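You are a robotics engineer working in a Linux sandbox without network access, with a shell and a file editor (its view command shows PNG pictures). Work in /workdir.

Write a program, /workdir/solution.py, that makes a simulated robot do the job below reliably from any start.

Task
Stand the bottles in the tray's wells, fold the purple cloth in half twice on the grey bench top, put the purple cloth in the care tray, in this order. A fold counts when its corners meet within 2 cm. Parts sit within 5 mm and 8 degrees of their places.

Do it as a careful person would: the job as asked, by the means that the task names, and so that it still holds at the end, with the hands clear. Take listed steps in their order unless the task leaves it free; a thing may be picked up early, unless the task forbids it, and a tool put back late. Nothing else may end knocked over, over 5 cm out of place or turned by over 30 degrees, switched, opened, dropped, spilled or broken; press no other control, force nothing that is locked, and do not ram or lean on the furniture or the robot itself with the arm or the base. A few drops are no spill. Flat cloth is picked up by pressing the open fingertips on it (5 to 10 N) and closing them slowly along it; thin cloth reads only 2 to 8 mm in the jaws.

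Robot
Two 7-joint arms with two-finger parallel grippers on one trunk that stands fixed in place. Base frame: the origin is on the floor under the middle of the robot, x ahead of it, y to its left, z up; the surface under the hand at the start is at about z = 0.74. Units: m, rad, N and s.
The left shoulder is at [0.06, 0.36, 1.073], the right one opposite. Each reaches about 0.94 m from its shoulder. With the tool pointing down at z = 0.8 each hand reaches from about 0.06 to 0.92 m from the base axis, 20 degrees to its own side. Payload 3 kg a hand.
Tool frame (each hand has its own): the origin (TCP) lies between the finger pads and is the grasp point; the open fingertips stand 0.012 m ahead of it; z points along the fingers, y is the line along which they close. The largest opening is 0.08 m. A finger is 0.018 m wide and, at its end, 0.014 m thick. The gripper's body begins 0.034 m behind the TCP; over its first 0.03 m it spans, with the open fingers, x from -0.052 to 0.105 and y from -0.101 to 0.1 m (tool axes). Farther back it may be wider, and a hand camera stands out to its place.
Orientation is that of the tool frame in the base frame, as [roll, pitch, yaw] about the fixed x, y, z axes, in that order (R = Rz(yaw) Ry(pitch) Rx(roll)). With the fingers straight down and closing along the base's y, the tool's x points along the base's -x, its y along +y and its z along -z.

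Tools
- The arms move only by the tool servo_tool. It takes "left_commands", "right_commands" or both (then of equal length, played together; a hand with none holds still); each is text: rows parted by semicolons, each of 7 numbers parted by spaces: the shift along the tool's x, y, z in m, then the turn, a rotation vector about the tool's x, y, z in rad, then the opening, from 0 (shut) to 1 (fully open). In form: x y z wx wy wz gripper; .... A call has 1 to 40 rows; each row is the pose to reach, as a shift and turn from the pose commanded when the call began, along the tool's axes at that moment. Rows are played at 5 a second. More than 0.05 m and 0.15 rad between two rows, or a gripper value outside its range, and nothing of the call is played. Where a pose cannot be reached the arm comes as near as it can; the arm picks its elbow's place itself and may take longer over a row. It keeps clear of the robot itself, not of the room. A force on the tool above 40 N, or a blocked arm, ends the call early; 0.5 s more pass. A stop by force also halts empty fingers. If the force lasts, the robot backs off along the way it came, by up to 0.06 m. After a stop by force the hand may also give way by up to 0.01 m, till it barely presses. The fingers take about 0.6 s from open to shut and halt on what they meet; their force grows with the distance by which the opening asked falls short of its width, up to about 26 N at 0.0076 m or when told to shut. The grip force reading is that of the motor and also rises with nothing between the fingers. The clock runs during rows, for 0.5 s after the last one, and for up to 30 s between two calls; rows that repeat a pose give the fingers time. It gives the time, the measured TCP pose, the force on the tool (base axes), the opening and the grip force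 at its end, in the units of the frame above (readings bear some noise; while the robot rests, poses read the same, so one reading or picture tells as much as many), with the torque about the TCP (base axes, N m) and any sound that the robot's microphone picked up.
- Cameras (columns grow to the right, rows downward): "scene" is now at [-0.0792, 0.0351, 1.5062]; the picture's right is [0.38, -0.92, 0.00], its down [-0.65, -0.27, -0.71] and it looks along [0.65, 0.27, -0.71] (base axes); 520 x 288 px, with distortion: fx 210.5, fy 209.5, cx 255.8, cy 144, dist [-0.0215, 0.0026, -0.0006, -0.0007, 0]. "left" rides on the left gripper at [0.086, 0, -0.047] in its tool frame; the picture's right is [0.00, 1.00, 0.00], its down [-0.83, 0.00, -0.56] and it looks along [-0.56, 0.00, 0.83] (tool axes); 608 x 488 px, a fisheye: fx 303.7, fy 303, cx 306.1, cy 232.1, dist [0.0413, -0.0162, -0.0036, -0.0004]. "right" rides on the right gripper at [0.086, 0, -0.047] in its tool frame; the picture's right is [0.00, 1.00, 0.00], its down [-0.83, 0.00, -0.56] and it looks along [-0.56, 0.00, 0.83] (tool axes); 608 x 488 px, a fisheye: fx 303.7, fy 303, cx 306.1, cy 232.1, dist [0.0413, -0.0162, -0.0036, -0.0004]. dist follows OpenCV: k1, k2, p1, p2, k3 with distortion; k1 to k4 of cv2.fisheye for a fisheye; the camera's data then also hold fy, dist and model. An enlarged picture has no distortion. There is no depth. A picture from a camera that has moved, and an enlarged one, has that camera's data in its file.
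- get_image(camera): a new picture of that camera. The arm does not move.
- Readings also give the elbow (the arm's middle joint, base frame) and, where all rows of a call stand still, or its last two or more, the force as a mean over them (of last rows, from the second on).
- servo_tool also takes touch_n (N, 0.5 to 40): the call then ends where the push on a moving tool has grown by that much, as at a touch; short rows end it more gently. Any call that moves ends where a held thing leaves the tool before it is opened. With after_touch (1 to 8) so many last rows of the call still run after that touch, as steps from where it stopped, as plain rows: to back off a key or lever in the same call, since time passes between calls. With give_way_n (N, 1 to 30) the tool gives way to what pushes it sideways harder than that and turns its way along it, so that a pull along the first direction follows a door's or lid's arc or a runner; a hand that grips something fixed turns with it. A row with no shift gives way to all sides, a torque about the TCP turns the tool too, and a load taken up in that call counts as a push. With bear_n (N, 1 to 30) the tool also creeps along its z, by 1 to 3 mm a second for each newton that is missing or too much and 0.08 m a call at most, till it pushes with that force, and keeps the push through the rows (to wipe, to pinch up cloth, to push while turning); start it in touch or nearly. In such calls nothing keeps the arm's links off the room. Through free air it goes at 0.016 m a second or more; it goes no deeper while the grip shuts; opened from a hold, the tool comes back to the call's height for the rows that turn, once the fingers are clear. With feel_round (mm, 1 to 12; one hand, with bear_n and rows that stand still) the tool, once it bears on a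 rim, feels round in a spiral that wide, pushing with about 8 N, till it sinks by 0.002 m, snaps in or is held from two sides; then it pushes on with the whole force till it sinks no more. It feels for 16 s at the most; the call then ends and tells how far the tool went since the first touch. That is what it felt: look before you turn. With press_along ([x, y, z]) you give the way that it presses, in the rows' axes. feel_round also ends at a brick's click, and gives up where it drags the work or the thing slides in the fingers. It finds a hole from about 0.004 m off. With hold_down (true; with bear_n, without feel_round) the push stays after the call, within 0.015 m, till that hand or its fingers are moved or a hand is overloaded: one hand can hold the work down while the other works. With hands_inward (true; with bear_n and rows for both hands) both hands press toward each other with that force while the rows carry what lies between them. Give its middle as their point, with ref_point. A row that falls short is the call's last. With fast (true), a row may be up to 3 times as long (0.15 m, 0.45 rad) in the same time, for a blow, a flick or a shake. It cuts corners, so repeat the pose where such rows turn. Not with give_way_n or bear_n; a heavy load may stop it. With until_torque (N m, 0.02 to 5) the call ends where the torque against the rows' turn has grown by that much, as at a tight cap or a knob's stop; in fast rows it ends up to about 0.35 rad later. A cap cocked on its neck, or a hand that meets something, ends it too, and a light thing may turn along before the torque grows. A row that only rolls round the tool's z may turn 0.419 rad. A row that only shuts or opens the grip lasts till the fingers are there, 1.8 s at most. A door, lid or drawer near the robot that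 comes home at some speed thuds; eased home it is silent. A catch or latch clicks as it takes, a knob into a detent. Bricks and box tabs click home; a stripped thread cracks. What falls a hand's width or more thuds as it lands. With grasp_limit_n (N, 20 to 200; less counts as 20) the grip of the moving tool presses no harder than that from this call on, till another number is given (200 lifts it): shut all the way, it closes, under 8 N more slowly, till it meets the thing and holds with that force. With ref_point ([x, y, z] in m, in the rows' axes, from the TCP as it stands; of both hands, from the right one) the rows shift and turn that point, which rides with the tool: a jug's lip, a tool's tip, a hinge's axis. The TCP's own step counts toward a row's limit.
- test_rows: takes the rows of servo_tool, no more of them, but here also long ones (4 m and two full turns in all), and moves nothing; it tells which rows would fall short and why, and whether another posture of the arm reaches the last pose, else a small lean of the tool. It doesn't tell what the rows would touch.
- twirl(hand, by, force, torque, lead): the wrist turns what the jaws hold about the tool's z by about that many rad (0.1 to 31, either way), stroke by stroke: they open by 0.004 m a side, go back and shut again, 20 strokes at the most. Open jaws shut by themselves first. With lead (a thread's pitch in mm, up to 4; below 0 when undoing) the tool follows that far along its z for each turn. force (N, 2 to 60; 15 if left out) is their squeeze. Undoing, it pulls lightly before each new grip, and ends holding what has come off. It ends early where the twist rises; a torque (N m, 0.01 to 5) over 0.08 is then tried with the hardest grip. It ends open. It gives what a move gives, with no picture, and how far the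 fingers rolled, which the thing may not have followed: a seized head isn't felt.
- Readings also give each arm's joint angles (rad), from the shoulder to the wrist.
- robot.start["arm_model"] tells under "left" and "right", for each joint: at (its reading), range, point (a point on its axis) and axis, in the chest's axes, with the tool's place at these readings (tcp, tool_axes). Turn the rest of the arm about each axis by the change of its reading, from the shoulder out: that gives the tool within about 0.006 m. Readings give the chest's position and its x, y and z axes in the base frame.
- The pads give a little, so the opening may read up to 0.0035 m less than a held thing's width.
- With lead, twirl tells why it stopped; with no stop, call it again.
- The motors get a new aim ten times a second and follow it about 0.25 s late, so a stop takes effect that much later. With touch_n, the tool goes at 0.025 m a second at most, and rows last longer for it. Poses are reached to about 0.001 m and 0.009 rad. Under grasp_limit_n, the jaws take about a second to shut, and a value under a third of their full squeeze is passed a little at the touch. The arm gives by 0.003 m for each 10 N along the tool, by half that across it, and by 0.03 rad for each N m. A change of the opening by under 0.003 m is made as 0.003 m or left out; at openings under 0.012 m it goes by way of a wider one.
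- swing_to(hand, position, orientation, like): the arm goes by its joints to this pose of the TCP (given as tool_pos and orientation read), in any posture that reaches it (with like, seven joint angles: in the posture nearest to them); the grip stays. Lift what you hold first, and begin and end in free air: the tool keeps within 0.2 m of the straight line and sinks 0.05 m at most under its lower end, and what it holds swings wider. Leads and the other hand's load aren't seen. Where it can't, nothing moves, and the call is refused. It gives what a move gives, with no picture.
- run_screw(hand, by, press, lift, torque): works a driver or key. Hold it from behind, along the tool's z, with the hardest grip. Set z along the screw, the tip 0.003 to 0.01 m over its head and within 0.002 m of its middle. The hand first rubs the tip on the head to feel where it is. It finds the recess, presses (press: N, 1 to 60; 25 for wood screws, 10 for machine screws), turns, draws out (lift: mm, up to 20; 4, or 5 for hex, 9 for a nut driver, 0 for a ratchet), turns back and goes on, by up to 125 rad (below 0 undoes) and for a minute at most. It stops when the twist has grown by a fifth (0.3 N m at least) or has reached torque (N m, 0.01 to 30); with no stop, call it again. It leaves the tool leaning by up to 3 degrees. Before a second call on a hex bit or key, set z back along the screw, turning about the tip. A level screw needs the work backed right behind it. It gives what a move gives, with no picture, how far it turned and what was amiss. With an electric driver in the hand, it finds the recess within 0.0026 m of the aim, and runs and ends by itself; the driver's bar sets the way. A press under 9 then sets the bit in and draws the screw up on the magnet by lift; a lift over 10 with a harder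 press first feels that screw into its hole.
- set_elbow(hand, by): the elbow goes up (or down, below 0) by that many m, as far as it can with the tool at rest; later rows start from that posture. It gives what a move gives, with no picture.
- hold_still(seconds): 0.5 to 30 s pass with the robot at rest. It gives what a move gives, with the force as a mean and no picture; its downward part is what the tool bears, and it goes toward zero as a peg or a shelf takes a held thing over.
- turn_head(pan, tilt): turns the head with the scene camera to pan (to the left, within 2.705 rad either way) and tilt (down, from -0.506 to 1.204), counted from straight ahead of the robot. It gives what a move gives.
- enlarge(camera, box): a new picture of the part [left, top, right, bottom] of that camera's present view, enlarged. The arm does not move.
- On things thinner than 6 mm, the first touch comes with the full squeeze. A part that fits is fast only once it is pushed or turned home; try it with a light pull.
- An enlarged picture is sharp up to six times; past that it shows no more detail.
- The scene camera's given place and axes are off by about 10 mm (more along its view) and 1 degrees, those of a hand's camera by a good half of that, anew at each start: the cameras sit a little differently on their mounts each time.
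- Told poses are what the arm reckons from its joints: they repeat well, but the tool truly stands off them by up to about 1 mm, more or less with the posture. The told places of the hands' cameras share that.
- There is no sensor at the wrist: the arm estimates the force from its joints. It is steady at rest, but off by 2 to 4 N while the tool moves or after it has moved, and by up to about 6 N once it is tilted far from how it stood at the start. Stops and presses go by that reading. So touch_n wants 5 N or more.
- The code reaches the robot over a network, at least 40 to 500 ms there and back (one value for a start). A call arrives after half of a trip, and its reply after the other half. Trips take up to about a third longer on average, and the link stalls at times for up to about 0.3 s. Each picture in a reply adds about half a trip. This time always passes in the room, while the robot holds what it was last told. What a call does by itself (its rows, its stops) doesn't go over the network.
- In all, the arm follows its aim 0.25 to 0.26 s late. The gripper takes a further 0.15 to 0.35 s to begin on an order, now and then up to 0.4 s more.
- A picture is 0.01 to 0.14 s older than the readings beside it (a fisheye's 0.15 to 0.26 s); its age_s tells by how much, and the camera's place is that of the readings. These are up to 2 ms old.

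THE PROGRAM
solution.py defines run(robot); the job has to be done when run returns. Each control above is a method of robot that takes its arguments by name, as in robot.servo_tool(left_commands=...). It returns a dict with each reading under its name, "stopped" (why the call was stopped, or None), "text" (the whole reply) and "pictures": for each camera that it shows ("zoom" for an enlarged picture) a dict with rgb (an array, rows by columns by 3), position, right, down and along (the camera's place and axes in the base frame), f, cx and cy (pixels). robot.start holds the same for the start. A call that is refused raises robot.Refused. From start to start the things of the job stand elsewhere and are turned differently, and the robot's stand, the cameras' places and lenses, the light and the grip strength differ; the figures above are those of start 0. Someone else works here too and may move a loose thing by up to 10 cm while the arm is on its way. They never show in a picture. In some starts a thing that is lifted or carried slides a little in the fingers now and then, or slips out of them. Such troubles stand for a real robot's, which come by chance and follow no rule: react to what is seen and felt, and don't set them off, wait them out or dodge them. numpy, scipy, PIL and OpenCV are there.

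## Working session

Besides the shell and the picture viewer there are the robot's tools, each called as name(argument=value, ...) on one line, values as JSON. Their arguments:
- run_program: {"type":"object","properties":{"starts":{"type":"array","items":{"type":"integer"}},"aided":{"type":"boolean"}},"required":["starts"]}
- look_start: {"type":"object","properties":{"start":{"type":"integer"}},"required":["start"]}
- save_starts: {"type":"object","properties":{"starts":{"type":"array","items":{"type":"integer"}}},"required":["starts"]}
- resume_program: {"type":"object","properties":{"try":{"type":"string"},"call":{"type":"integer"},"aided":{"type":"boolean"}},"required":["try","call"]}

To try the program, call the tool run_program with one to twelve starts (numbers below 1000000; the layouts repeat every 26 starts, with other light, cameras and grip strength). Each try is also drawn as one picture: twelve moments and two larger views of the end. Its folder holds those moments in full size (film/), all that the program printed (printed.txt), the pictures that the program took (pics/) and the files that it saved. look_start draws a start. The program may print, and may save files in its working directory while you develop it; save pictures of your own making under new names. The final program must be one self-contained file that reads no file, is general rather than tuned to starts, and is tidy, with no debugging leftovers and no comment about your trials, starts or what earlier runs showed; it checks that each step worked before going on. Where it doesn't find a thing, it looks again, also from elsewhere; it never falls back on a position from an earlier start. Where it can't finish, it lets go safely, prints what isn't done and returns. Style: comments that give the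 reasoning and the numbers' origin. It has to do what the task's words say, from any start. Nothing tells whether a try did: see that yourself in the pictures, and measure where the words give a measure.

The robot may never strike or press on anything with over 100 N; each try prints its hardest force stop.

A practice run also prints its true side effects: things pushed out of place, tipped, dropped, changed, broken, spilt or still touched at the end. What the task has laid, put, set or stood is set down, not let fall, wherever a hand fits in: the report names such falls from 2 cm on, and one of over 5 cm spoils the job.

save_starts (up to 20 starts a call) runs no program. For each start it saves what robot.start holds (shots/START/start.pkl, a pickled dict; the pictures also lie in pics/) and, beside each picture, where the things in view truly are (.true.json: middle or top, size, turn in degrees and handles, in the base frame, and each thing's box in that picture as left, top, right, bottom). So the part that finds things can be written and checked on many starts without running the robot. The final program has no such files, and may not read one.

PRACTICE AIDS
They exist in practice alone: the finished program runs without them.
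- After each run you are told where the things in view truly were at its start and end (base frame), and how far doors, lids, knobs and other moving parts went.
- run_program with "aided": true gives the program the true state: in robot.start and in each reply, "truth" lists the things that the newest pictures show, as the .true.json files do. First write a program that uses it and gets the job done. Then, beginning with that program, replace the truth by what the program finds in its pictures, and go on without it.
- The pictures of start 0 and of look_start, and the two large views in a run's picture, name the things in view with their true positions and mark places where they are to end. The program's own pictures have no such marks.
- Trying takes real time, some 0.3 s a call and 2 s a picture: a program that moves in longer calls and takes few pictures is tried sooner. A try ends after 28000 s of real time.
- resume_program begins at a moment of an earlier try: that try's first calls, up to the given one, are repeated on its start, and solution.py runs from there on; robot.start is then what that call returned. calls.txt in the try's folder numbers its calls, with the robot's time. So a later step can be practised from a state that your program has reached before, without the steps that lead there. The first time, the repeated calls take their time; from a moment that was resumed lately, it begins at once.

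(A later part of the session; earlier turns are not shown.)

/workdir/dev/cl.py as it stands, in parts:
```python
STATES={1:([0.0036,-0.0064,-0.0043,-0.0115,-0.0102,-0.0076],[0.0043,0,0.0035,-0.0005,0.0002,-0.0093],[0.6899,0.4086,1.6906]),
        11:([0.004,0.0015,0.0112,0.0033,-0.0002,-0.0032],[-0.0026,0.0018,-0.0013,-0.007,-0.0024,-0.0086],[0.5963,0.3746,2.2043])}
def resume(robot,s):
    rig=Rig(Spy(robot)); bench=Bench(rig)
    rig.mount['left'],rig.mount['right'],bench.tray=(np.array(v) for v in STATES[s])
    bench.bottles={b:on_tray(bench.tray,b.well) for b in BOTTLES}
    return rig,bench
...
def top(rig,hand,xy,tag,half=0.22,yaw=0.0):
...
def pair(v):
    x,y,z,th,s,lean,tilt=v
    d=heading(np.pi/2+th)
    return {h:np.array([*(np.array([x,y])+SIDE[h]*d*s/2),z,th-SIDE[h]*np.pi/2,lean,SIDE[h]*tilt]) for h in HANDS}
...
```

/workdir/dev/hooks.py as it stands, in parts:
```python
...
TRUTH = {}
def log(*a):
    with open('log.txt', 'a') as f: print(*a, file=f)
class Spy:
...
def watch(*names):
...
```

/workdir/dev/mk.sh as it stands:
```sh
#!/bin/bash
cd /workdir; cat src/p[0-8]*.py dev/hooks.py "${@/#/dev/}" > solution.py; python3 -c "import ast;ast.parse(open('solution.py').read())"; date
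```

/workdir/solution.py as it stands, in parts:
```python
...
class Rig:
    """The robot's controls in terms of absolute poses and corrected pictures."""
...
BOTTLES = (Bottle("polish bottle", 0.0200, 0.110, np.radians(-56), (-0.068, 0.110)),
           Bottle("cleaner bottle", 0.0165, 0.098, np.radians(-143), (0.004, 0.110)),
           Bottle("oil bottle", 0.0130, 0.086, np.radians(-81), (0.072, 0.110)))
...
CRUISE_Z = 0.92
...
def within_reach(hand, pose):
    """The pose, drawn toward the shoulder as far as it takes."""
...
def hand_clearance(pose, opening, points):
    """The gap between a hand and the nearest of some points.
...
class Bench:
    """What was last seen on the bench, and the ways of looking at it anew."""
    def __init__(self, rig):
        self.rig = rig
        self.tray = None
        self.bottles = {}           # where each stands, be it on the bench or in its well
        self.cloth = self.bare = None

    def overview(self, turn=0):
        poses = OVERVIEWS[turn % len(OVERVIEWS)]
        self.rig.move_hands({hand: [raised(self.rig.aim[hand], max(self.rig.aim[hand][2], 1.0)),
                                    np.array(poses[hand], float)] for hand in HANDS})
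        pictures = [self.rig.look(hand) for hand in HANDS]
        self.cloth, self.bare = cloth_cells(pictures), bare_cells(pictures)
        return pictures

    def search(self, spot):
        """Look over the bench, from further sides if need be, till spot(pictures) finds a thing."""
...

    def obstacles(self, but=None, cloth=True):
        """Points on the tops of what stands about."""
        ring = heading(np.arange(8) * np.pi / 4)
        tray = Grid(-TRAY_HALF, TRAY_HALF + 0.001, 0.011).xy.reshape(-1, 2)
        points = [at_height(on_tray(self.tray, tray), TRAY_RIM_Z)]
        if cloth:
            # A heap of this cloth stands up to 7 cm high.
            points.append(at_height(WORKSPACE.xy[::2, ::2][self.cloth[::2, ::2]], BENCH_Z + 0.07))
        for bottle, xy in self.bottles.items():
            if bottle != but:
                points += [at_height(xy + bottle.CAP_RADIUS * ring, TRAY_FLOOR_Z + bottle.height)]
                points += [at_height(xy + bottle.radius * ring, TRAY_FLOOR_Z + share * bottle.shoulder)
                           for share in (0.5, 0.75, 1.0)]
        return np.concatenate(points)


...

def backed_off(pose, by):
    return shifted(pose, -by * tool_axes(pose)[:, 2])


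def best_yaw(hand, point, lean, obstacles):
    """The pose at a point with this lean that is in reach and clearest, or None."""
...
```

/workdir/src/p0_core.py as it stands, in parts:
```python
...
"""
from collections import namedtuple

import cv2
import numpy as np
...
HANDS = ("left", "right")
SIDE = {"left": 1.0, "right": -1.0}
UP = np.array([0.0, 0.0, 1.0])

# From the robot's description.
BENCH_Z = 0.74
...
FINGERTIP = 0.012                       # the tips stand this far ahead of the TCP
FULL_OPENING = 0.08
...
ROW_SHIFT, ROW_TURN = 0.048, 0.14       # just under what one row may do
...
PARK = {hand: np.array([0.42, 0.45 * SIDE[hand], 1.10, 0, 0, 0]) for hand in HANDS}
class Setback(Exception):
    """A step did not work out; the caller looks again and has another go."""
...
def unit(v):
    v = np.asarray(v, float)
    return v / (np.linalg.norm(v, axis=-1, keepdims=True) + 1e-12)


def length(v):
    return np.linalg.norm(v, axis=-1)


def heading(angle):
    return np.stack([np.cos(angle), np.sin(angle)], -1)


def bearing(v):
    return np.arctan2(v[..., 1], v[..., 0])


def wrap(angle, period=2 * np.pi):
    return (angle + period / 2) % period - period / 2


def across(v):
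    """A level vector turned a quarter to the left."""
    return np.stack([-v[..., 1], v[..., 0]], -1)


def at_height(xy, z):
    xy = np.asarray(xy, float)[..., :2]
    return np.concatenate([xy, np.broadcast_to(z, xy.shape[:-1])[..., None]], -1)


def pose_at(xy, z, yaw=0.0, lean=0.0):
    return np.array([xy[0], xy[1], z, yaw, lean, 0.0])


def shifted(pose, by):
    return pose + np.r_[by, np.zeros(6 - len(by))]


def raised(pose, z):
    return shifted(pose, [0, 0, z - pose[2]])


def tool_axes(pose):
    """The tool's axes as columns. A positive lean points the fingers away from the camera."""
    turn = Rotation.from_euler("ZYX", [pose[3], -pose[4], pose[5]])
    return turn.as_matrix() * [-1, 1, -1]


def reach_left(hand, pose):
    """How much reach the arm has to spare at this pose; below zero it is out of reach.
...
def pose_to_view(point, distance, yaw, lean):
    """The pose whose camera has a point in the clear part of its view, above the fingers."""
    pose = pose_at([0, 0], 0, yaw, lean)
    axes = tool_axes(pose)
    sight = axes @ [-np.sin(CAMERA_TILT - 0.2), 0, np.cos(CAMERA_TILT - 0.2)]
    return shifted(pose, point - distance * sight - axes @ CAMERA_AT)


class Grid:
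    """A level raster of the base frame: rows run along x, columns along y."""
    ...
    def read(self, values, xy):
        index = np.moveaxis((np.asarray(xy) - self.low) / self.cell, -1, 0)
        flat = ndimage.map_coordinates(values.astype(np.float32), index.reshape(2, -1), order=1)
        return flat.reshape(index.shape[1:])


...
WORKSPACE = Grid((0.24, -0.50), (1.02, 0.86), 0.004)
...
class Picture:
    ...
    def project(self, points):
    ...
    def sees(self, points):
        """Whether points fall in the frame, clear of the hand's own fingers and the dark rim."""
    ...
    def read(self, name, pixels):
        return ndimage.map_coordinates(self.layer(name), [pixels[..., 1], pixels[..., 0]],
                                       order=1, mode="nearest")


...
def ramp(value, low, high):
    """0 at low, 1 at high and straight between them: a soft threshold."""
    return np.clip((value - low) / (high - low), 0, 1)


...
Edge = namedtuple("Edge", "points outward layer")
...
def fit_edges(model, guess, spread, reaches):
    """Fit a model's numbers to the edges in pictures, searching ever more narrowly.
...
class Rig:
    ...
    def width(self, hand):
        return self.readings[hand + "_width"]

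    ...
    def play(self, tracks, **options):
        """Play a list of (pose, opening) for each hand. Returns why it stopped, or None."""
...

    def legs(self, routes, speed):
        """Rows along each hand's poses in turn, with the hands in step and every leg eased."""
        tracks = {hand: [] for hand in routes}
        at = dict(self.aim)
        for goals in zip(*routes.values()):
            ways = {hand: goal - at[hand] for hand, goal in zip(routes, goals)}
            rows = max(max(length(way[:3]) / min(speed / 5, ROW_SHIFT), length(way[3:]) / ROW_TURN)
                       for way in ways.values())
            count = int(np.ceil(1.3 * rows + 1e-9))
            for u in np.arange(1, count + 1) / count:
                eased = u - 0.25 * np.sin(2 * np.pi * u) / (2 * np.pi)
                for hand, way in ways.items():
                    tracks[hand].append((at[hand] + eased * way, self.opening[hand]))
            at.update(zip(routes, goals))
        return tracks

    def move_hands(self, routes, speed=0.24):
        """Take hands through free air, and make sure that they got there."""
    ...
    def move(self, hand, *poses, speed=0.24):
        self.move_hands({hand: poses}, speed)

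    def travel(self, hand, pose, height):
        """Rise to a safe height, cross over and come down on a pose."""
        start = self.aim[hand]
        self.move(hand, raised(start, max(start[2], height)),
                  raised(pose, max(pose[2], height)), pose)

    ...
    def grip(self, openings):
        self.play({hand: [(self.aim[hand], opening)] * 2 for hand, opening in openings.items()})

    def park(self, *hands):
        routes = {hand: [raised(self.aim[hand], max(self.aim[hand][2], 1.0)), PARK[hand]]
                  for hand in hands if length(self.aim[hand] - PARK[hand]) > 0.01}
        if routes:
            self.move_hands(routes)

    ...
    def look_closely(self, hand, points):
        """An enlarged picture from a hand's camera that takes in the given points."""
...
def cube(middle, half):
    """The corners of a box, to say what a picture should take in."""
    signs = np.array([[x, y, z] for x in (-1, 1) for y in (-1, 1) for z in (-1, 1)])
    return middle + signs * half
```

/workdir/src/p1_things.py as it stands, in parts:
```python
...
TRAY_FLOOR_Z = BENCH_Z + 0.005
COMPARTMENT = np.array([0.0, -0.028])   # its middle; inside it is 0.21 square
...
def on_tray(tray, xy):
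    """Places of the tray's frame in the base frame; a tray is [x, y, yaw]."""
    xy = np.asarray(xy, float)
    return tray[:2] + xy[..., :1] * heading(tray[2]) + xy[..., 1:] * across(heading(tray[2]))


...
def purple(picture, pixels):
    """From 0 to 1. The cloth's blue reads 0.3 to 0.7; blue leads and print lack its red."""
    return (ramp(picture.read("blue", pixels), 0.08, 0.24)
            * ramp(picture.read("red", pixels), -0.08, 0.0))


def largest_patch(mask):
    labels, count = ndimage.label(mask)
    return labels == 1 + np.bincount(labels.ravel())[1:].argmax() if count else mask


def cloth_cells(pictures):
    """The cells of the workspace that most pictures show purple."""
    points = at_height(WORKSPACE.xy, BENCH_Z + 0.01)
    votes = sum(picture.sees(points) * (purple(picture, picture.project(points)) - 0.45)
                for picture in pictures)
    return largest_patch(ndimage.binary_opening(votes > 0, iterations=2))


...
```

```bash
cd /workdir && cat > src/p4_outline.py <<'EOF'


# ------------------------------------------------------------------------------ the cloth's outline

CLOTH_SIDE = 0.283          # measured on the cloth lying flat

# A point of the outline, and how likely it is one of the cloth's own four corners.
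Tip = namedtuple("Tip", "index xy trust")


def enclosed(polygon):
    """A polygon's area; below zero if it runs clockwise."""
    return (across(polygon) * np.roll(polygon, -1, 0)).sum() / 2


def cloth_mask(picture, grid, z):
    """The cells of a level grid that show cloth, and those that the picture shows at all."""
    points = at_height(grid.xy, z)
    seen = picture.sees(points)
    return ndimage.binary_opening(seen & (purple(picture, picture.project(points)) > 0.5)), seen


class Outline:
    """The cloth seen from above: points 1 mm apart, anticlockwise round it."""

    def __init__(self, picture, middle, z):
        grid = Grid(middle - 0.30, middle + 0.30, 0.001)
        mask, seen = cloth_mask(picture, grid, z)
        mask = ndimage.binary_fill_holes(largest_patch(mask))
        self.area = mask.sum() * grid.cell**2
        if self.area < 0.05 * CLOTH_SIDE**2:
            raise Setback("the cloth is not where it was seen")
        self.grid, self.picture = grid, picture
        self.depth = ndimage.distance_transform_edt(mask) * grid.cell
        self.whole = not (ndimage.binary_dilation(mask, iterations=3) & ~seen).any()
        self.middle = grid.xy[mask].mean(0)
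        contour = max(cv2.findContours(mask.astype(np.uint8), cv2.RETR_EXTERNAL,
                                       cv2.CHAIN_APPROX_NONE)[0], key=len)[:, 0, ::-1]
        points = ndimage.gaussian_filter1d(grid.place(contour), 1.5, axis=0, mode="wrap")
        if enclosed(points) < 0:
            points = points[::-1]
        steps = np.cumsum(length(points - np.roll(points, 1, 0)))
        even = np.arange(0, steps[-1], 0.001)
        self.points = np.stack([np.interp(even, steps, axis, period=steps[-1])
                                for axis in points.T], 1)

    def deepest(self, xy, within):
        """The place near xy that lies farthest inside the outline."""
        depth = np.where(length(self.grid.xy - xy) <= within, self.depth, -1)
        return self.grid.place(np.unravel_index(depth.argmax(), depth.shape))

    def angles(self, span):
        """At each point, the inner angle between the points so many mm before and after it."""
        before, after = (np.roll(self.points, by, 0) - self.points for by in (span, -span))
        return (bearing(before) - bearing(after)) % (2 * np.pi)

    def tips(self):
        """The outline's points. A true corner is square both near its tip and farther off."""
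        near, middle, far = (self.angles(span) for span in (9, 20, 36))
        sharpest = (middle == ndimage.minimum_filter1d(middle, 41, mode="wrap")) & (middle < 2.7)
        misfit = ((near - 1.65) / 0.35)**2 + ((middle - 1.58) / 0.25)**2 + ((far - 1.55) / 0.35)**2
        return [Tip(i, self.points[i], 0.1 + 0.7 * np.exp(-misfit[i] / 4))
                for i in np.flatnonzero(sharpest)]

    def is_hem(self, first, second):
        """Whether the outline runs from one corner to the next as a whole, straight hem."""
        count = (second.index - first.index) % len(self.points)
        chord = second.xy - first.xy
        aside = (np.roll(self.points, -first.index, 0)[:count] - first.xy) @ across(unit(chord))
        return (min(first.trust, second.trust) > 0.3 and abs(length(chord) - CLOTH_SIDE + 0.004) < 0.016
                and np.abs(aside).max(initial=0) < 0.02)

    def near_hem(self):
        """The left and right corner of a whole hem that faces the robot, or None."""
        for left, right in permutations(self.tips(), 2):
            if abs(turn_of(left.xy, right.xy)) < 0.5 and self.is_hem(left, right):
                return np.array([left.xy, right.xy])
        return None

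    def quad(self):
        """The four points of the outline that span the most area, anticlockwise."""
        hull = cv2.convexHull(self.points.astype(np.float32))[:, 0].astype(float)
        best = (0.0, None)
        for a in hull:
            # With a and c as a diagonal, the other two lie farthest from it on either side.
            aside = across(hull - a) @ (hull - a).T
            c = np.ptp(aside, axis=1).argmax()
            if np.ptp(aside[c]) > best[0]:
                best = (np.ptp(aside[c]), [a, hull[aside[c].argmin()], hull[c], hull[aside[c].argmax()]])
        return np.array(best[1])

    def corners_from(self, direction):
        """The quad's corners, anticlockwise from the one that lies most in this direction."""
        quad = self.quad()
        return np.roll(quad, -(unit(quad - quad.mean(0)) @ heading(direction)).argmax(), 0)

    def is_folded(self, times):
        """Whether this is the outline of the cloth halved once or twice."""
        short, long = sorted(cv2.minAreaRect(self.points.astype(np.float32))[1])
        # A corner that misses its mate by 2 cm widens the outline by half of that at least.
        return (abs(short - CLOTH_SIDE / 2) < 0.016 and abs(long - CLOTH_SIDE / times) < 0.018
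                and self.area > 0.86 * short * long)


def turn_of(left, right):
    """How far the line between two places is turned from lying straight across the robot's front."""
    return wrap(bearing(left - right) - np.pi / 2)
EOF
cat > src/p5_handling.py <<'EOF'


# ------------------------------------------------------------------------------ handling cloth

NARROWEST, WIDEST = 0.118, 0.27     # spans: the hands all but touch; a whole hem between them
LOW_Z = BENCH_Z + 0.024             # the tips pass 1 cm over cloth that lies on the bench
HANG_Z = 1.10                       # a cloth held near a corner hangs clear of the bench
OVERHANG = 0.02                     # this much cloth stands out level past the edge; twice that droops
EDGE_TILT = 0.7                     # tilted so far, the lower finger gets under the overhang
EDGE_OPENING = 0.046


def stance(xy, z, span, turn=0.0, tilt=0.0):
    """Both hands side by side about a middle. With a tilt, the fingers point away from the robot."""
    return np.array([xy[0], xy[1], z, span, turn, tilt])


def hand_poses(stance):
    """The hands' poses in a stance: cameras outward, jaws closing across the line between them."""
    z, span, turn, tilt = stance[2:]
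    # Close together, or one behind the other, the wrists have to lean apart to clear each other.
    lean = np.clip(0.2 + 0.1 * abs(turn) - 2.0 * (span - 0.12), 0.0, 0.3)
    out = span / 2 * across(heading(turn))
    return {hand: np.array([*(stance[:2] + SIDE[hand] * out), z, turn - SIDE[hand] * np.pi / 2,
                            lean, SIDE[hand] * tilt]) for hand in HANDS}


def stance_on(left, right, z, tilt=0.0):
    return stance((left + right) / 2, z, length(left - right), turn_of(left, right), tilt)


def present_stance(rig):
    left, right = (rig.aim[hand] for hand in HANDS)
    return stance_on(left[:2], right[:2], (left[2] + right[2]) / 2, left[5])


def through(*stances):
    return {hand: [hand_poses(s)[hand] for s in stances] for hand in HANDS}


def take_stance(rig, goal):
    """Bring both hands into a stance: turn them while they are well apart, then close in."""
    apart = raised(goal, CRUISE_Z + 0.03) + [0, 0, 0, 0.12, 0, 0]
    routes = through(apart, raised(goal, max(goal[2], 0.86)), goal)
    rig.move_hands({hand: [raised(rig.aim[hand], max(rig.aim[hand][2], CRUISE_Z))] + routes[hand]
                    for hand in HANDS})


def holds_cloth(rig, hand):
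    """Empty jaws shut to 0.0002 or less; one layer keeps them 0.0009 apart."""
    return rig.width(hand) > 0.0006


def press(rig, *hands):
    """Lower the fingertips, hand by hand, till they bear on the cloth under them."""
    for hand in hands:
        pose = rig.aim[hand]
        rig.play({hand: [(raised(pose, z), rig.opening[hand])
                         for z in np.arange(pose[2], BENCH_Z + 0.0104, -0.0015)]}, touch_n=5)


def pinch(rig, *hands):
    """Press the open fingertips on the cloth and close them slowly along it."""
    press(rig, *hands)
    rig.play({hand: [(rig.aim[hand], share * rig.opening[hand])
                     for share in np.r_[1, np.linspace(1, 0, 8), 0]] for hand in hands}, bear_n=6)
    rig.grip({hand: 0.0 for hand in hands})
    if not any(holds_cloth(rig, hand) for hand in hands):
        raise Setback("the fingers got no cloth")


def slide(rig, goals):
    """Press on the cloth and slide it over the bench, which is smoother than the pads."""
    press(rig, *goals)
    tracks = rig.legs({hand: [raised(goal, rig.aim[hand][2])] for hand, goal in goals.items()},
                      speed=0.09, turn=0.11)
    rig.play({hand: [(rig.aim[hand], rig.opening[hand])] + track + track[-1:]
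              for hand, track in tracks.items()}, bear_n=4)
    rig.move_hands({hand: [raised(rig.aim[hand], BENCH_Z + 0.06)] for hand in goals}, speed=0.12)


def let_go_of_cloth(rig, *hands):
    rig.grip({hand: 0.04 for hand in hands})
    rig.move_hands({hand: [shifted(rig.aim[hand], [0, 0, 0.08])] for hand in hands}, speed=0.12)


def room_for(poses, opening, obstacles):
    """The least that any of these (hand, pose) has to spare, in reach or in clearance."""
    return min(min(reach_left(hand, pose) - 0.01, hand_clearance(pose, opening, obstacles))
               for hand, pose in poses)


def shove(bench, at, to, turn, closing=None):
    """Slide and turn the cloth with one wide-open hand, its jaws along a given bearing or any."""
    rig, obstacles = bench.rig, bench.obstacles(cloth=False)
    yaws = np.arange(-4, 4, 0.4) if closing is None else closing + np.pi * np.arange(-2.5, 3)

    def poses(yaw):
        return [pose_at(at + u * (to - at), BENCH_Z + 0.014, yaw + u * turn) for u in (0, 0.5, 1)]

    def merit(choice):
        hand, yaw = choice
        room = room_for([(hand, pose) for pose in poses(yaw)], FULL_OPENING, obstacles)
        # The left hand is the one that is over the cloth already.
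        return min(room, 0.015) - 0.001 * abs(yaw + turn / 2) - 0.002 * (hand == "right"), room

    hand, yaw = max(product(HANDS, yaws), key=merit)
    if merit((hand, yaw))[1] < 0:
        raise Setback("there is no room for a hand on the cloth")
    start, _, goal = poses(yaw)
    rig.park(OTHER[hand])
    rig.opening[hand] = FULL_OPENING
    rig.travel(hand, raised(start, LOW_Z + 0.004), CRUISE_Z)
    slide(rig, {hand: goal})


def take_overhang(bench, poses):
    """Take cloth that overhangs the bench's edge by its two faces, which leaves it unmarked.

    Of each pose only y and the angles count. The hand rises as it closes, so that the upper
    finger keeps 5 mm over the bench and the lower one comes up in front of the edge.
    """
    rig = bench.rig

    def closing(pose, opening):
        tips = [bench.edge - 0.002, pose[1], BENCH_Z + 0.005 - np.sin(EDGE_TILT) * opening / 2]
        return np.r_[tips - FINGERTIP * tool_axes(pose)[:, 2], pose[3:]]

    ready = {hand: closing(pose, EDGE_OPENING) for hand, pose in poses.items()}
    rig.move_hands({hand: [backed_off(pose, 0.05)] for hand, pose in ready.items()})
    rig.move_hands({hand: [pose] for hand, pose in ready.items()}, speed=0.08)
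    # The jaws lag behind their order by about a row more than the arm does.
    openings = np.r_[np.linspace(EDGE_OPENING, 0, 9), 0, 0]
    stopped = rig.play({hand: [(closing(pose, before), opening)
                               for before, opening in zip(openings, openings[1:])]
                        for hand, pose in poses.items()})
    rig.grip({hand: 0.0 for hand in poses})
    if stopped or not all(holds_cloth(rig, hand) for hand in poses):
        rig.grip({hand: 0.02 for hand in poses})
        rig.move_hands({hand: [backed_off(rig.aim[hand], 0.05)] for hand in poses}, speed=0.1)
        raise Setback("the fingers missed the overhanging cloth")


def stretch(rig):
    """Part the hands till the cloth between them is taut. Returns a span just short of that."""
    goal = present_stance(rig)
    goal[3] = WIDEST + 0.006
    rig.play(rig.legs(through(goal), speed=0.05), touch_n=5)
    return max(present_stance(rig)[3] - 0.006, NARROWEST)


def draw(bench, span):
    """Hang the held cloth in front of the bench and draw it on over the edge, like a tablecloth.

    The edge strokes out its folds, and the corners that hung lowest come to lie nearest.
    """
    def ahead(by, z):
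        return stance([bench.edge + by, bench.lane], z, span)

    bench.rig.move_hands(through(ahead(-0.04, HANG_Z - 0.02)))
    bench.rig.move_hands(through(ahead(-0.04, 0.93), ahead(0.10, 0.80), ahead(0.30, LOW_Z + 0.004)),
                         speed=0.16)
EOF
cat > src/p6_folding.py <<'EOF'


# ------------------------------------------------------------------------------ spreading

PINCH_OPENING = 0.026       # so narrow a pinch takes the top layer only
PINCH_INSET = 0.042         # a pinch on a hem leaves a lasting kink; 3 cm inside both hems, none


def pinch_choices(bench, outline):
    """Stances for pinching two of the outline's tips, likeliest to open the cloth first.

    Held by two neighbouring corners it hangs flat. Held anywhere else it still comes out
    wider, with corners showing for the next go.
    """
    tips = [tip for tip in outline.tips() if tip.xy[0] > bench.edge - 0.01]
    inside = {tip.index: outline.deepest(tip.xy, PINCH_INSET) for tip in tips}
    choices = []
    for left, right in permutations(tips, 2):
        choice = stance_on(inside[left.index], inside[right.index], LOW_Z + 0.004)
        if abs(choice[4]) <= np.pi / 2:
            apart = length(left.xy - right.xy)
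            neighbours = (1.5 if outline.is_hem(left, right) or outline.is_hem(right, left) else
                          0.2 if apart > CLOTH_SIDE + 0.02 else 1.0)
            merit = ((left.trust * right.trust * neighbours + 0.2 * min(apart, CLOTH_SIDE))
                     * (0.02 + ramp(choice[3], NARROWEST - 0.04, NARROWEST - 0.01)))
            choice[3] = max(choice[3], NARROWEST)
            choices.append((merit, choice))
    return [choice for _, choice in sorted(choices, key=lambda pair: -pair[0])]


def spread(bench, outline, shoved):
    """One go at opening the cloth out. Returns True if it only had to be shoved into reach."""
    rig, obstacles = bench.rig, bench.obstacles(cloth=False)
    choices = pinch_choices(bench, outline)
    able = [room_for(hand_poses(raised(choice, BENCH_Z + 0.014)).items(), PINCH_OPENING, obstacles)
            > 0.004 and min(pose[0] for pose in hand_poses(choice).values()) > bench.edge + 0.025
            for choice in choices]
    overhangs = outline.points[:, 0].min() < bench.edge - 0.005
    if not any(able) or not shoved and (overhangs or not able[0]):
        at = outline.deepest(outline.middle, 0.05)
        if overhangs:
            shove(bench, at, at + [0.08, 0], 0.0)
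        else:
            shove(bench, at, np.array([bench.edge + 0.19, bench.lane]), -choices[0][4])
        return True
    choice = choices[able.index(True)]
    rig.opening.update({hand: PINCH_OPENING for hand in HANDS})
    take_stance(rig, choice)
    pinch(rig, *HANDS)
    hanging = stance([bench.edge + 0.12, bench.lane], HANG_Z, min(choice[3], WIDEST - 0.02))
    lifted = raised(choice, 0.95)
    rig.move_hands(through(*(lifted + u * (hanging - lifted) for u in np.linspace(0, 1, 4))))
    draw(bench, stretch(rig))
    let_go_of_cloth(rig, *HANDS)
    return False


# ------------------------------------------------------------------------------ folding

GRIP_INSET = 0.012          # from a corner along its hem, so that the whole pad is on cloth


def lies_ready(bench, corners, overhang=OVERHANG):
    return (np.abs(bench.edge - corners[:, 0] - overhang).max() < 0.005
            and abs(corners[:, 1].mean() - bench.lane) < 0.025)


def pull_hem_to_edge(bench, hem):
    """Pull the flat cloth by its near corners till they overhang. Pushed, it would pleat."""
    inward = -across(unit(hem[0] - hem[1]))
    start = stance_on(*(hem + 0.045 * inward), LOW_Z)
    start[3] -= 0.05
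    bench.rig.opening.update({hand: 0.0 for hand in HANDS})
    take_stance(bench.rig, start)
    slide(bench.rig, hand_poses(stance([bench.edge - OVERHANG + 0.045, bench.lane], LOW_Z, start[3])))


def take_corners(bench, corners):
    """Take two overhanging corners. Returns how far the cloth reaches into each hand's jaws."""
    rig = bench.rig
    left, right = corners[:, 1] + [-GRIP_INSET, GRIP_INSET]
    ready = stance([bench.edge - 0.04, (left + right) / 2], 0.85, max(left - right, NARROWEST),
                   tilt=EDGE_TILT)
    rig.opening.update({hand: EDGE_OPENING for hand in HANDS})
    take_stance(rig, ready)
    take_overhang(bench, hand_poses(ready))
    rig.move_hands({hand: [shifted(rig.aim[hand], [-0.005, 0, 0.02])] for hand in HANDS}, speed=0.1)
    return bench.edge - corners[:, 0]


def see_corner(rig, hand, expected, direction):
    """The lying cloth's corner on a hand's side: its farthest point in a diagonal direction."""
    grid = Grid(expected - 0.05, expected + 0.05, 0.001)
    picture = rig.look_closely(hand, cube(at_height(expected, BENCH_Z), [0.055, 0.055, 0.005]))
    mask, seen = cloth_mask(picture, grid, BENCH_Z + 0.002)
    places = grid.xy[mask]
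    if len(places) > 200:
        corner = places[np.argsort(places @ direction)[-6:]].mean(0)
        if np.abs(corner - expected).max() < 0.045 and grid.read(seen, corner + 0.004 * direction):
            return corner
    raise Setback("the corner to fold onto can't be seen")


def lay_over(bench, targets, flaps, insets):
    """Carry the held corners over the cloth and lay them on the two opposite ones.

    Each hand's camera sees its target on the way, and again just before the end, since
    the lower layer creeps as the fold rolls over it.
    """
    rig = bench.rig
    start = present_stance(rig)
    way = np.sign(targets[0, 0] - start[0])

    def landing():
        # Let go low, the flap that stood in the jaws falls on ahead: its length and 7 mm more.
        places = targets - np.c_[way * (flaps + 0.007), insets * [1, -1]]
        goal = stance_on(*places, LOW_Z)
        goal[3] = start[3]
        return goal

    def look():
        if not all(holds_cloth(rig, hand) for hand in HANDS):
            raise Setback("the cloth slipped out of the fingers")
        return np.array([see_corner(rig, hand, target, np.array([way, SIDE[hand]]))
                         for hand, target in zip(HANDS, targets)])

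    def part_way(share, z):
        return raised(start + share * (landing() - start), z)

    rig.move_hands(through(part_way(0.12, 0.83), part_way(0.5, 0.85)), speed=0.12)
    targets = look()
    rig.move_hands(through(part_way(0.75, 0.82), part_way(0.92, 0.785)), speed=0.1)
    targets = look()
    rig.move_hands(through(landing()), speed=0.05)
    let_go_of_cloth(rig, *HANDS)


def fold_sheet(bench, hem):
    """Hang the cloth by this hem, draw it flat, and fold it back toward the robot."""
    rig = bench.rig
    flaps = take_corners(bench, hem)
    rig.move_hands(through(stance([bench.edge + 0.10, bench.lane], HANG_Z - 0.03,
                                  present_stance(rig)[3] - 0.01)))
    span = stretch(rig)
    draw(bench, span)
    near = present_stance(rig)[0] - CLOTH_SIDE + flaps + 0.01
    targets = np.c_[near, bench.lane + CLOTH_SIDE / 2 * np.array([1, -1])]
    lay_over(bench, targets, flaps, np.full(2, GRIP_INSET))


def fold_strip(bench, corners):
    """Fold the strip's overhanging end onto its far end. Corners run from the near left one."""
    flaps = take_corners(bench, corners[:2])
    held = np.array([bench.rig.aim[hand][1] for hand in HANDS])
    lay_over(bench, corners[:1:-1], flaps, np.abs(corners[:2, 1] - held))


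# ------------------------------------------------------------------------------ stowing

CORNER_OVERHANG = 0.027     # a corner is narrow, so it may stand out farther than a hem


def plan_stowing(bench, flap):
    """Poses that trail the hanging quarter into the compartment along one of its diagonals."""
    middle, obstacles = on_tray(bench.tray, COMPARTMENT), bench.obstacles(cloth=False)
    half = CLOTH_SIDE / 2 / np.sqrt(2)
    choices = []
    for diagonal, side, turns, tilt in product(([1, -1], [-1, -1]), (1, -1), (-1, 0), (0, 0.3, -0.3)):
        way = unit(on_tray(bench.tray, diagonal) - bench.tray[:2])
        yaw = bearing(way) % (2 * np.pi) + side * np.pi / 2 + turns * 2 * np.pi
        end = half - flap - 0.007
        # The lowest corner touches down first; the hand then comes down at 45 degrees.
        poses = [np.r_[at_height(middle + along * way, TRAY_FLOOR_Z + up), yaw, 0.0, tilt]
                 for along, up in ((-half, 2 * half - flap + 0.022), (end - 0.02, 0.042), (end, 0.024))]
        reach = min(reach_left("left", pose) for pose in (raised(poses[0], 1.07), *poses))
        gap = min(hand_clearance(pose, 0.04, obstacles) for pose in poses)
        choices.append((min(reach, 0.02) + min(gap, 0.01) - 0.01 * abs(tilt) - 0.001 * abs(yaw), poses))
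    return max(choices, key=lambda choice: choice[0])[1]


def stow(bench, corner):
    """Carry the folded cloth by its four corners, so that they can't part, into the tray."""
    rig = bench.rig
    route = plan_stowing(bench, bench.edge - corner[0])
    pose = hand_poses(stance([bench.edge - 0.04, corner[1] - 0.125], 0.85, 0.25, tilt=EDGE_TILT))["left"]
    rig.opening["left"] = EDGE_OPENING
    rig.travel("left", pose, CRUISE_Z)
    take_overhang(bench, {"left": pose})
    rig.move("left", shifted(rig.aim["left"], [-0.005, 0, 0.02]),
             pose_at([bench.edge + 0.09, corner[1]], 0.97, pose[3]), speed=0.12)
    # At this height the hanging cloth passes over the bottles.
    rig.move("left", raised(rig.aim["left"], 1.07), raised(route[0], 1.07), speed=0.16)
    if not holds_cloth(rig, "left"):
        raise Setback("the cloth slipped out of the fingers")
    rig.move("left", *route, speed=0.09)
    let_go_of_cloth(rig, "left")


# ------------------------------------------------------------------------------ the cloth step

class Cloth:
    """How far the cloth has got. Every move starts from a fresh look at it."""

    def __init__(self, bench):
        self.bench = bench
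        self.place = WORKSPACE.xy[bench.cloth].mean(0)
        self.folds = 0
        self.loose = 0.0            # once folded: the bearing from its middle to its corners
        self.shoved = self.stowed = False

    def view(self, z=BENCH_Z + 0.003):
        """The whole outline from straight above, after a wider search if it has been moved."""
        rig = self.bench.rig
        for _ in range(3):
            pose = within_reach("left", pose_to_view(at_height(self.place, z), 0.42, 0.0, -0.3))
            rig.move_hands({hand: [raised(rig.aim[hand], max(rig.aim[hand][2], CRUISE_Z)), goal]
                            for hand, goal in zip(HANDS, (pose, PARK["right"]))})
            picture = rig.look_closely("left", cube(at_height(self.place, z), [0.24, 0.24, 0]))
            try:
                outline = Outline(picture, self.place, z)
            except Setback:
                self.place = self.bench.find_cloth()
                continue
            self.place = outline.middle
            if outline.whole:
                return outline
        raise Setback("the cloth can't be seen whole")

    def advance(self):
        """Look, and make the next move. Returns True once the cloth lies folded in the tray."""
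        bench = self.bench
        outline = self.view()
        if self.folds and not outline.is_folded(self.folds):
            self.folds = 0
        if self.stowed:
            return True
        (self.open_out, self.halve_strip, self.put_away)[self.folds](outline)
        return False

    def open_out(self, outline):
        bench = self.bench
        hem = outline.near_hem()
        self.place = np.array([bench.edge + 0.16, bench.lane])
        if hem is not None and lies_ready(bench, hem):
            fold_sheet(bench, hem)
            self.folds, self.loose = 1, np.pi
        elif hem is not None and hem[:, 0].min() > bench.edge - OVERHANG - 0.01:
            pull_hem_to_edge(bench, hem)
        else:
            self.shoved = spread(bench, outline, self.shoved)

    def halve_strip(self, outline):
        """Turn the strip till its loose side is on the left and one end overhangs; fold it."""
        bench = self.bench
        corners = outline.corners_from(self.loose + 1.1)
        self.place = np.array([bench.edge + 0.14, bench.lane])
        if lies_ready(bench, corners[:2]):
            fold_strip(bench, corners)
            self.folds, self.loose = 2, np.pi / 4
            return
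        along = unit(corners[2:].mean(0) - corners[:2].mean(0))
        turn = -turn_of(*corners[:2]) if along[0] > 0.95 else -bearing(along)
        # Swung round too near the edge, its corners would sweep over it and droop.
        inside, beyond = (CLOTH_SIDE / 2, 0.03) if abs(turn) > 0.3 else (0.09, 0.0)
        shove(bench, corners[:2].mean(0) + inside * along,
              np.array([bench.edge - OVERHANG + inside + beyond, bench.lane]), turn, bearing(along))
        self.loose = np.pi / 2

    def put_away(self, outline):
        """Turn the quarter till its four corners overhang, pointing at the robot; stow it."""
        bench = self.bench
        corners = outline.corners_from(self.loose)
        along = unit(corners[2] - corners[0])
        if lies_ready(bench, corners[:1], CORNER_OVERHANG) and abs(bearing(along)) < 0.1:
            stow(bench, corners[0])
            self.place, self.stowed = on_tray(bench.tray, COMPARTMENT), True
            return
        beyond = 0.02 if abs(bearing(along)) > 0.3 else 0.0
        self.place = np.array([bench.edge - CORNER_OVERHANG + 0.095 + beyond, bench.lane])
        shove(bench, corners[0] + 0.095 * along, self.place, -bearing(along), bearing(across(along)))
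        self.loose = np.pi
EOF
python3 - <<'EOF'
import re
p='/workdir/src/p0_core.py'; s=open(p).read()
s=s.replace("from collections import namedtuple\n","from collections import namedtuple\nfrom itertools import permutations, product\n")
s=s.replace('''SIDE = {"left": 1.0, "right": -1.0}
''','''SIDE = {"left": 1.0, "right": -1.0}
OTHER = {"left": "right", "right": "left"}
''')
s=s.replace("def legs(self, routes, speed):","def legs(self, routes, speed, turn=ROW_TURN):").replace("length(way[3:]) / ROW_TURN)","length(way[3:]) / turn)")
s=s.replace('''def at_height(xy, z):''','''def at_height(xy, z):''')
s=s.replace('''def raised(pose, z):
    return shifted(pose, [0, 0, z - pose[2]])
''','''def raised(pose, z):
    return shifted(pose, [0, 0, z - pose[2]])


def backed_off(pose, by):
    return shifted(pose, -by * tool_axes(pose)[:, 2])
''')
open(p,'w').write(s)
p='/workdir/src/p3_bottles.py'; s=open(p).read()
s=s.replace('''def backed_off(pose, by):
    return shifted(pose, -by * tool_axes(pose)[:, 2])


''','')
open(p,'w').write(s)
p='/workdir/src/p2_bench.py'; s=open(p).read()
s=s.replace('''        self.cloth = self.bare = None
''','''        self.cloth = self.bare = None
        self.edge = self.lane = None    # x of the front edge; y of the clear strip to fold on
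''')
s=s.replace('''    def obstacles(self, but=None, cloth=True):''','''    def find_cloth(self):
        def spot(pictures):
            cells = WORKSPACE.xy[cloth_cells(pictures)]
            # Even as a tight heap it covers more than a square of 7 cm.
            return cells.mean(0) if len(cells) * WORKSPACE.cell**2 > 0.07**2 else None

        place = self.search(spot)
        if place is None:
            raise Setback("the cloth is nowhere to be seen")
        return place

    def find_lane(self):
        """Find the front edge, which the robot stands square to, and where to fold behind it."""
        rig = self.rig
        self.overview()
        x, y = WORKSPACE.xy[:, 0, 0], WORKSPACE.xy[0, :, 1]
        rough = np.median(x[self.bare[:, np.abs(y) < 0.2].argmax(0)]) - WORKSPACE.cell
        rig.move_hands({"left": [pose_to_view(np.array([rough + 0.10, 0.05, BENCH_Z]), 0.36, 0.0, -0.4)],
                        "right": [PARK["right"]]})
        picture = rig.look_closely("left", cube(np.array([rough, 0.03, BENCH_Z]), [0.04, 0.2, 0]))
        along = np.linspace(-0.15, 0.2, 60)
        (self.edge,), share = fit_edges(
            lambda edge: [(picture, Edge(at_height(np.c_[0 * along + edge, along], BENCH_Z),
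                                         np.array([-1.0, 0, 0]), "light"))],
            [rough], [0.02], (0.02, 0.005, 0.002))
        if share < 0.4:
            raise Setback("the bench's front edge can't be made out")
        # The flat cloth needs bare top, and the hands beside it need room for their cameras.
        free = self.bare[(x > self.edge + 0.02) & (x < self.edge + 0.33)].mean(0) > 0.96
        spare = ndimage.distance_transform_edt(free) * WORKSPACE.cell - CLOTH_SIDE / 2
        obstacles = self.obstacles(cloth=False)
        for i in np.flatnonzero(spare > -0.05):
            spare[i] = min(spare[i], *(
                hand_clearance(pose, 0.04, obstacles) + 0.01 for by in (0.0, 0.15, 0.3)
                for pose in hand_poses(stance([self.edge + by, y[i]], LOW_Z, WIDEST)).values()))
        self.lane = y[(np.minimum(spare, 0.05) - 0.05 * np.abs(y)).argmax()]

    def obstacles(self, but=None, cloth=True):''')
s=s.replace('''        for bottle, xy in self.bottles.items():
            if bottle != but:''','''        for bottle, xy in self.bottles.items():
            if bottle != but:''')
open(p,'w').write(s)
EOF
cat > dev/h2.py <<'EOF'
# ---- cloth logging
NS=[0]
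def tc(rig,fresh=False):
    if fresh: rig.robot.get_image(camera='scene')
    t=TRUTH.get('purple cloth')
    return None if t is None else np.array(t['own_corners'])
def gapstr(c):
    if c is None: return ''
    D=length(c[:,None]-c[None]); 
    return str(np.round(1000*(c-[0,0,0.74])).astype(int).tolist()).replace(' ','')+' gaps '+' '.join('%.0f'%(1000*D[i,j]) for i,j in ((0,1),(1,2),(2,3),(3,0),(0,2),(1,3)))
def draw_outline(o,tag,half=0.22,marks=()):
    g=Grid(o.middle-half,o.middle+half,half/200); p=o.picture
    px=p.project(at_height(g.xy[::-1,::-1],BENCH_Z+0.003)).astype(np.float32)
    im=cv2.remap(p.data['rgb'][...,::-1],px[...,0],px[...,1],cv2.INTER_AREA)
    im=np.clip(im*(190/p.grey.mean()),0,255).astype(np.uint8)
    U=lambda q:tuple(int(v) for v in (len(g.xy)-1-(np.array(q)[:2]-g.low)/g.cell)[::-1])
    for i,q in enumerate(TRUTH.get('purple cloth',{}).get('own_corners',[])):
        cv2.circle(im,U(q),3,(0,255,0) if q[2]<0.75 else (0,200,255),1); cv2.putText(im,str(i),(U(q)[0]+5,U(q)[1]),0,0.5,(0,255,0),1)
    for t in o.tips():
        if t.trust>0.15: cv2.putText(im,'%.0f'%(10*t.trust),(U(t.xy)[0]-14,U(t.xy)[1]+12),0,0.45,(255,255,255),1)
    for q in marks: cv2.drawMarker(im,U(q),(0,0,255),cv2.MARKER_CROSS,10,2)
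    cv2.putText(im,tag,(5,45),0,0.6,(0,255,255),2)
    return im
LAST={}
_view=Cloth.view
def view(self,*a,**k):
    if AIDED: tc(self.bench.rig,True)
    o=_view(self,*a,**k); rig=self.bench.rig
    if AIDED: rig.robot.get_image(camera='scene')
    rect=sorted(cv2.minAreaRect(o.points.astype(np.float32))[1])
    tag='v%d #%d f%d'%(NS[0],rig.robot.n,self.folds)
    log('VIEW',tag,'t=%.0f'%rig.readings['clock'],'area %.2f'%(o.area/CLOTH_SIDE**2),'rect %.0f x %.0f fill %.2f'%(1000*rect[0],1000*rect[1],o.area/rect[0]/rect[1]),gapstr(tc(rig)))
    LAST.update(o=o,tag=tag,name=f'snap{NS[0]:02d}.png'); cv2.imwrite(LAST['name'],draw_outline(o,tag))
    pickle.dump(dict(data={k:v for k,v in o.picture.data.items()},grey=o.picture.grey,mount=rig.mount,middle=o.grid.low+0.3,truth=tc(rig),folds=self.folds,edge=self.bench.edge),open(f'view{NS[0]:02d}.pkl','wb'))
    pickle.dump(dict(mount=rig.mount,grey=rig.grey,tray=self.bench.tray,edge=self.bench.edge,lane=self.bench.lane,bare=self.bench.bare,cloth=self.bench.cloth,C={k:v for k,v in self.__dict__.items() if k!='bench'},n=rig.robot.n),open(f'state{NS[0]:02d}.pkl','wb'))
    NS[0]+=1
    return o
Cloth.view=view
_pinch=pinch
def pinch(rig,*hands):
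    if LAST: cv2.imwrite(LAST['name'],draw_outline(LAST['o'],LAST['tag'],marks=[rig.aim[h] for h in hands]))
    try: _pinch(rig,*hands)
    finally: log('PINCH',[rig.width(h) for h in hands])
_letgo=let_go_of_cloth
def let_go_of_cloth(rig,*hands):
    if AIDED: log('LETGO',[rig.pose(h)[:3] for h in hands],[rig.width(h) for h in hands],gapstr(tc(rig,True)))
    _letgo(rig,*hands)
_sc=see_corner
def see_corner(rig,hand,e,d):
    r=_sc(rig,hand,e,d)
    if AIDED and hand=='right': log('MID',gapstr(tc(rig,True)))
    return r
watch('stretch','shove','see_corner','take_corners','pull_hem_to_edge','fold_sheet','fold_strip','stow','spread')
AIDED=True
EOF
sed -i 's/if AIDED: tc(self.bench.rig,True)$/pass/' dev/h2.py
cat > dev/e8.py <<'EOF'
def run(robot):
    rig,bench=resume(robot,START)
    for h in HANDS: rig.opening[h]=0.04
    bench.find_lane(); print('edge',bench.edge,'lane',bench.lane)
    cloth=Cloth(bench)
    for k in range(STEPS):
        try:
            if cloth.advance(): break
        except Setback as e:
            print('SETBACK',e); log('SETBACK',e); break
    else: cloth.view()
START,STEPS=11,4
EOF
dev/mk.sh h2.py e8.py
```

```text
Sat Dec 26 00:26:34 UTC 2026
```

resume_program(try="008_start11", call=143, aided=true)

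```text
start 11: the program crashed; ended at 215 s after 0 calls; force stops 0; side effects: none; picture: runs/038_start11/film.png
truly, at the start (base frame, m): care tray middle [0.597, 0.374, 0.755], turned 126.0 degrees; polish bottle middle [0.794, -0.14, 0.795], turned -57.0 degrees; cleaner bottle middle [0.403, -0.096, 0.789], turned -129.0 degrees; oil bottle middle [0.697, -0.316, 0.783], turned -111.0 degrees; purple cloth middle [0.626, 0.109, 0.757], its own corners [[0.556, 0.133, 0.741], [0.53, 0.069, 0.743], [0.661, 0.13, 0.762], [0.576, 0.18, 0.741]], 24% lying open; grey bench top top [0.699, -0.467, 0.74], turned -90.0 degrees; tray top [0.619, 0.391, 0.745], turned 126.0 degrees; red lead middle [0.581, -0.245, 0.743]; yellow lead middle [0.58, -0.33, 0.743]; red plug middle [0.481, -0.225, 0.746], turned -90.0 degrees; red plug middle [0.481, -0.265, 0.746], turned -90.0 degrees; yellow plug middle [0.481, -0.31, 0.746], turned -90.0 degrees; yellow plug middle [0.481, -0.35, 0.746], turned -90.0 degrees; orange plug middle [0.48, -0.46, 0.746], turned -180.0 degrees; modular synthesizer middle [0.62, -0.535, 0.772], turned -90.0 degrees; orange plug middle [0.44, -0.46, 0.746], turned -180.0 degrees
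truly, at the end (base frame, m): care tray middle [0.597, 0.374, 0.755], turned 126.0 degrees; polish bottle middle [0.548, 0.254, 0.8], turned -62.0 degrees; cleaner bottle middle [0.505, 0.313, 0.794], turned -140.0 degrees; oil bottle middle [0.466, 0.366, 0.788], turned -126.0 degrees; purple cloth middle [0.626, 0.109, 0.757], its own corners [[0.556, 0.133, 0.741], [0.53, 0.069, 0.743], [0.661, 0.13, 0.762], [0.576, 0.18, 0.741]], 24% lying open; grey bench top top [0.699, -0.467, 0.74], turned -90.0 degrees; tray top [0.619, 0.391, 0.745], turned 126.0 degrees; red plug middle [0.481, -0.225, 0.746], turned -90.0 degrees; red plug middle [0.481, -0.265, 0.746], turned -90.0 degrees; yellow plug middle [0.481, -0.31, 0.746], turned -90.0 degrees; yellow plug middle [0.481, -0.35, 0.746], turned -90.0 degrees; red lead middle [0.581, -0.245, 0.743]
Traceback (most recent call last):
  File "solution.py", line 1648, in run
    rig,bench=resume(robot,START)
              ^^^^^^
NameError: name 'resume' is not defined
```

```bash
cd /workdir && cat >> dev/h2.py <<'EOF'
def resume(robot,s):
    rig=Rig(Spy(robot)); bench=Bench(rig)
    rig.mount['left'],rig.mount['right'],bench.tray=(np.array(v) for v in STATES[s])
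    bench.bottles={b:on_tray(bench.tray,b.well) for b in BOTTLES}
    return rig,bench
EOF
grep -n "^def resume" dev/hooks.py dev/cl.py; cat > dev/names.py <<'EOF'
import symtable,builtins,sys
src=open(sys.argv[1]).read(); top=symtable.symtable(src,'s','exec')
defined={s.get_name() for s in top.get_symbols() if s.is_assigned() or s.is_imported() or s.is_namespace()}|set(dir(builtins))
used=set()
def walk(t):
    for s in t.get_symbols():
        if s.is_referenced() and (s.is_global() or t is top):
            used.add(s.get_name())
            if s.get_name() not in defined: print('UNDEFINED',s.get_name(),'in',t.get_name())
    for c in t.get_children(): walk(c)
walk(top)
if len(sys.argv)>2: print('unused',sorted(defined-used-set(dir(builtins))))
EOF
cat > dev/mk.sh <<'EOF'
#!/bin/bash
cd /workdir; cat src/p[0-8]*.py dev/hooks.py "${@/#/dev/}" > solution.py; python3 dev/names.py solution.py; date
EOF
dev/mk.sh h2.py e8.py; wc -l solution.py
```

```text
dev/cl.py:3:def resume(robot,s):
UNDEFINED STATES in resume
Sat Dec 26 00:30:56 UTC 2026
1663 solution.py
```

resume_program(try="008_start11", call=143, aided=true)

```text
start 11: the program crashed; ended at 215 s after 0 calls; force stops 0; side effects: none; picture: runs/039_start11/film.png
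truly, at the start (base frame, m): care tray middle [0.597, 0.374, 0.755], turned 126.0 degrees; polish bottle middle [0.794, -0.14, 0.795], turned -57.0 degrees; cleaner bottle middle [0.403, -0.096, 0.789], turned -129.0 degrees; oil bottle middle [0.697, -0.316, 0.783], turned -111.0 degrees; purple cloth middle [0.626, 0.109, 0.757], its own corners [[0.556, 0.133, 0.741], [0.53, 0.069, 0.743], [0.661, 0.13, 0.762], [0.576, 0.18, 0.741]], 24% lying open; grey bench top top [0.699, -0.467, 0.74], turned -90.0 degrees; tray top [0.619, 0.391, 0.745], turned 126.0 degrees; red lead middle [0.581, -0.245, 0.743]; yellow lead middle [0.58, -0.33, 0.743]; red plug middle [0.481, -0.225, 0.746], turned -90.0 degrees; red plug middle [0.481, -0.265, 0.746], turned -90.0 degrees; yellow plug middle [0.481, -0.31, 0.746], turned -90.0 degrees; yellow plug middle [0.481, -0.35, 0.746], turned -90.0 degrees; orange plug middle [0.48, -0.46, 0.746], turned -180.0 degrees; modular synthesizer middle [0.62, -0.535, 0.772], turned -90.0 degrees; orange plug middle [0.44, -0.46, 0.746], turned -180.0 degrees
truly, at the end (base frame, m): care tray middle [0.597, 0.374, 0.755], turned 126.0 degrees; polish bottle middle [0.548, 0.254, 0.8], turned -62.0 degrees; cleaner bottle middle [0.505, 0.313, 0.794], turned -140.0 degrees; oil bottle middle [0.466, 0.366, 0.788], turned -126.0 degrees; purple cloth middle [0.626, 0.109, 0.757], its own corners [[0.556, 0.133, 0.741], [0.53, 0.069, 0.743], [0.661, 0.13, 0.762], [0.576, 0.18, 0.741]], 24% lying open; tray top [0.619, 0.391, 0.745], turned 126.0 degrees; red plug middle [0.481, -0.225, 0.746], turned -90.0 degrees; red plug middle [0.481, -0.265, 0.746], turned -90.0 degrees; yellow plug middle [0.481, -0.31, 0.746], turned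 -90.0 degrees; yellow plug middle [0.481, -0.35, 0.746], turned -90.0 degrees; red lead middle [0.581, -0.245, 0.743]
Traceback (most recent call last):
  File "solution.py", line 1653, in run
    rig,bench=resume(robot,START)
              ~~~~~~^^^^^^^^^^^^^
  File "solution.py", line 1649, in resume
    rig.mount['left'],rig.mount['right'],bench.tray=(np.array(v) for v in STATES[s])
                                                                          ^^^^^^
NameError: name 'STATES' is not defined
```

```bash
cd /workdir && head -2 dev/cl.py >> dev/h2.py && dev/mk.sh h2.py e8.py
```

```text
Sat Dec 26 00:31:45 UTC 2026
```

resume_program(try="008_start11", call=143, aided=true)

```text
start 11: the program ran to its end; ended at 319 s after 46 calls; force stops 0; side effects: none; picture: runs/040_start11/film.png
truly, at the start (base frame, m): care tray middle [0.597, 0.374, 0.755], turned 126.0 degrees; polish bottle middle [0.794, -0.14, 0.795], turned -57.0 degrees; cleaner bottle middle [0.403, -0.096, 0.789], turned -129.0 degrees; oil bottle middle [0.697, -0.316, 0.783], turned -111.0 degrees; purple cloth middle [0.626, 0.109, 0.757], its own corners [[0.556, 0.133, 0.741], [0.53, 0.069, 0.743], [0.661, 0.13, 0.762], [0.576, 0.18, 0.741]], 24% lying open; grey bench top top [0.699, -0.467, 0.74], turned -90.0 degrees; tray top [0.619, 0.391, 0.745], turned 126.0 degrees; red lead middle [0.581, -0.245, 0.743]; yellow lead middle [0.58, -0.33, 0.743]; red plug middle [0.481, -0.225, 0.746], turned -90.0 degrees; red plug middle [0.481, -0.265, 0.746], turned -90.0 degrees; yellow plug middle [0.481, -0.31, 0.746], turned -90.0 degrees; yellow plug middle [0.481, -0.35, 0.746], turned -90.0 degrees; orange plug middle [0.48, -0.46, 0.746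], turned -180.0 degrees; modular synthesizer middle [0.62, -0.535, 0.772], turned -90.0 degrees; orange plug middle [0.44, -0.46, 0.746], turned -180.0 degrees
truly, at the end (base frame, m): care tray middle [0.597, 0.374, 0.755], turned 126.0 degrees; polish bottle middle [0.548, 0.254, 0.8], turned -62.0 degrees; cleaner bottle middle [0.505, 0.313, 0.794], turned -140.0 degrees; oil bottle middle [0.466, 0.366, 0.788], turned -126.0 degrees; purple cloth middle [0.446, -0.035, 0.741], its own corners [[0.345, 0.108, 0.713], [0.338, -0.177, 0.711], [0.562, -0.053, 0.746], [0.449, 0.066, 0.741]], 61% lying open; tray top [0.619, 0.391, 0.745], turned 126.0 degrees; orange plug middle [0.44, -0.46, 0.746], turned -180.0 degrees; orange plug middle [0.48, -0.46, 0.746], turned -180.0 degrees; yellow plug middle [0.481, -0.35, 0.746], turned -90.0 degrees; orange lead middle [0.46, -0.56, 0.743]; yellow plug middle [0.481, -0.31, 0.746], turned -90.0 degrees; modular synthesizer middle [0.62, -0.535, 0.772], turned -90.0 degrees; red plug middle [0.481, -0.225, 0.746], turned -90.0 degrees; red plug middle [0.481, -0.265, 0.746], turned -90.0 degrees; red lead middle [0.581, -0.245, 0.743]; yellow lead middle [0.58, -0.33, 0.743]
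edge 0.3505714670070973 lane -0.031999999999999584
```

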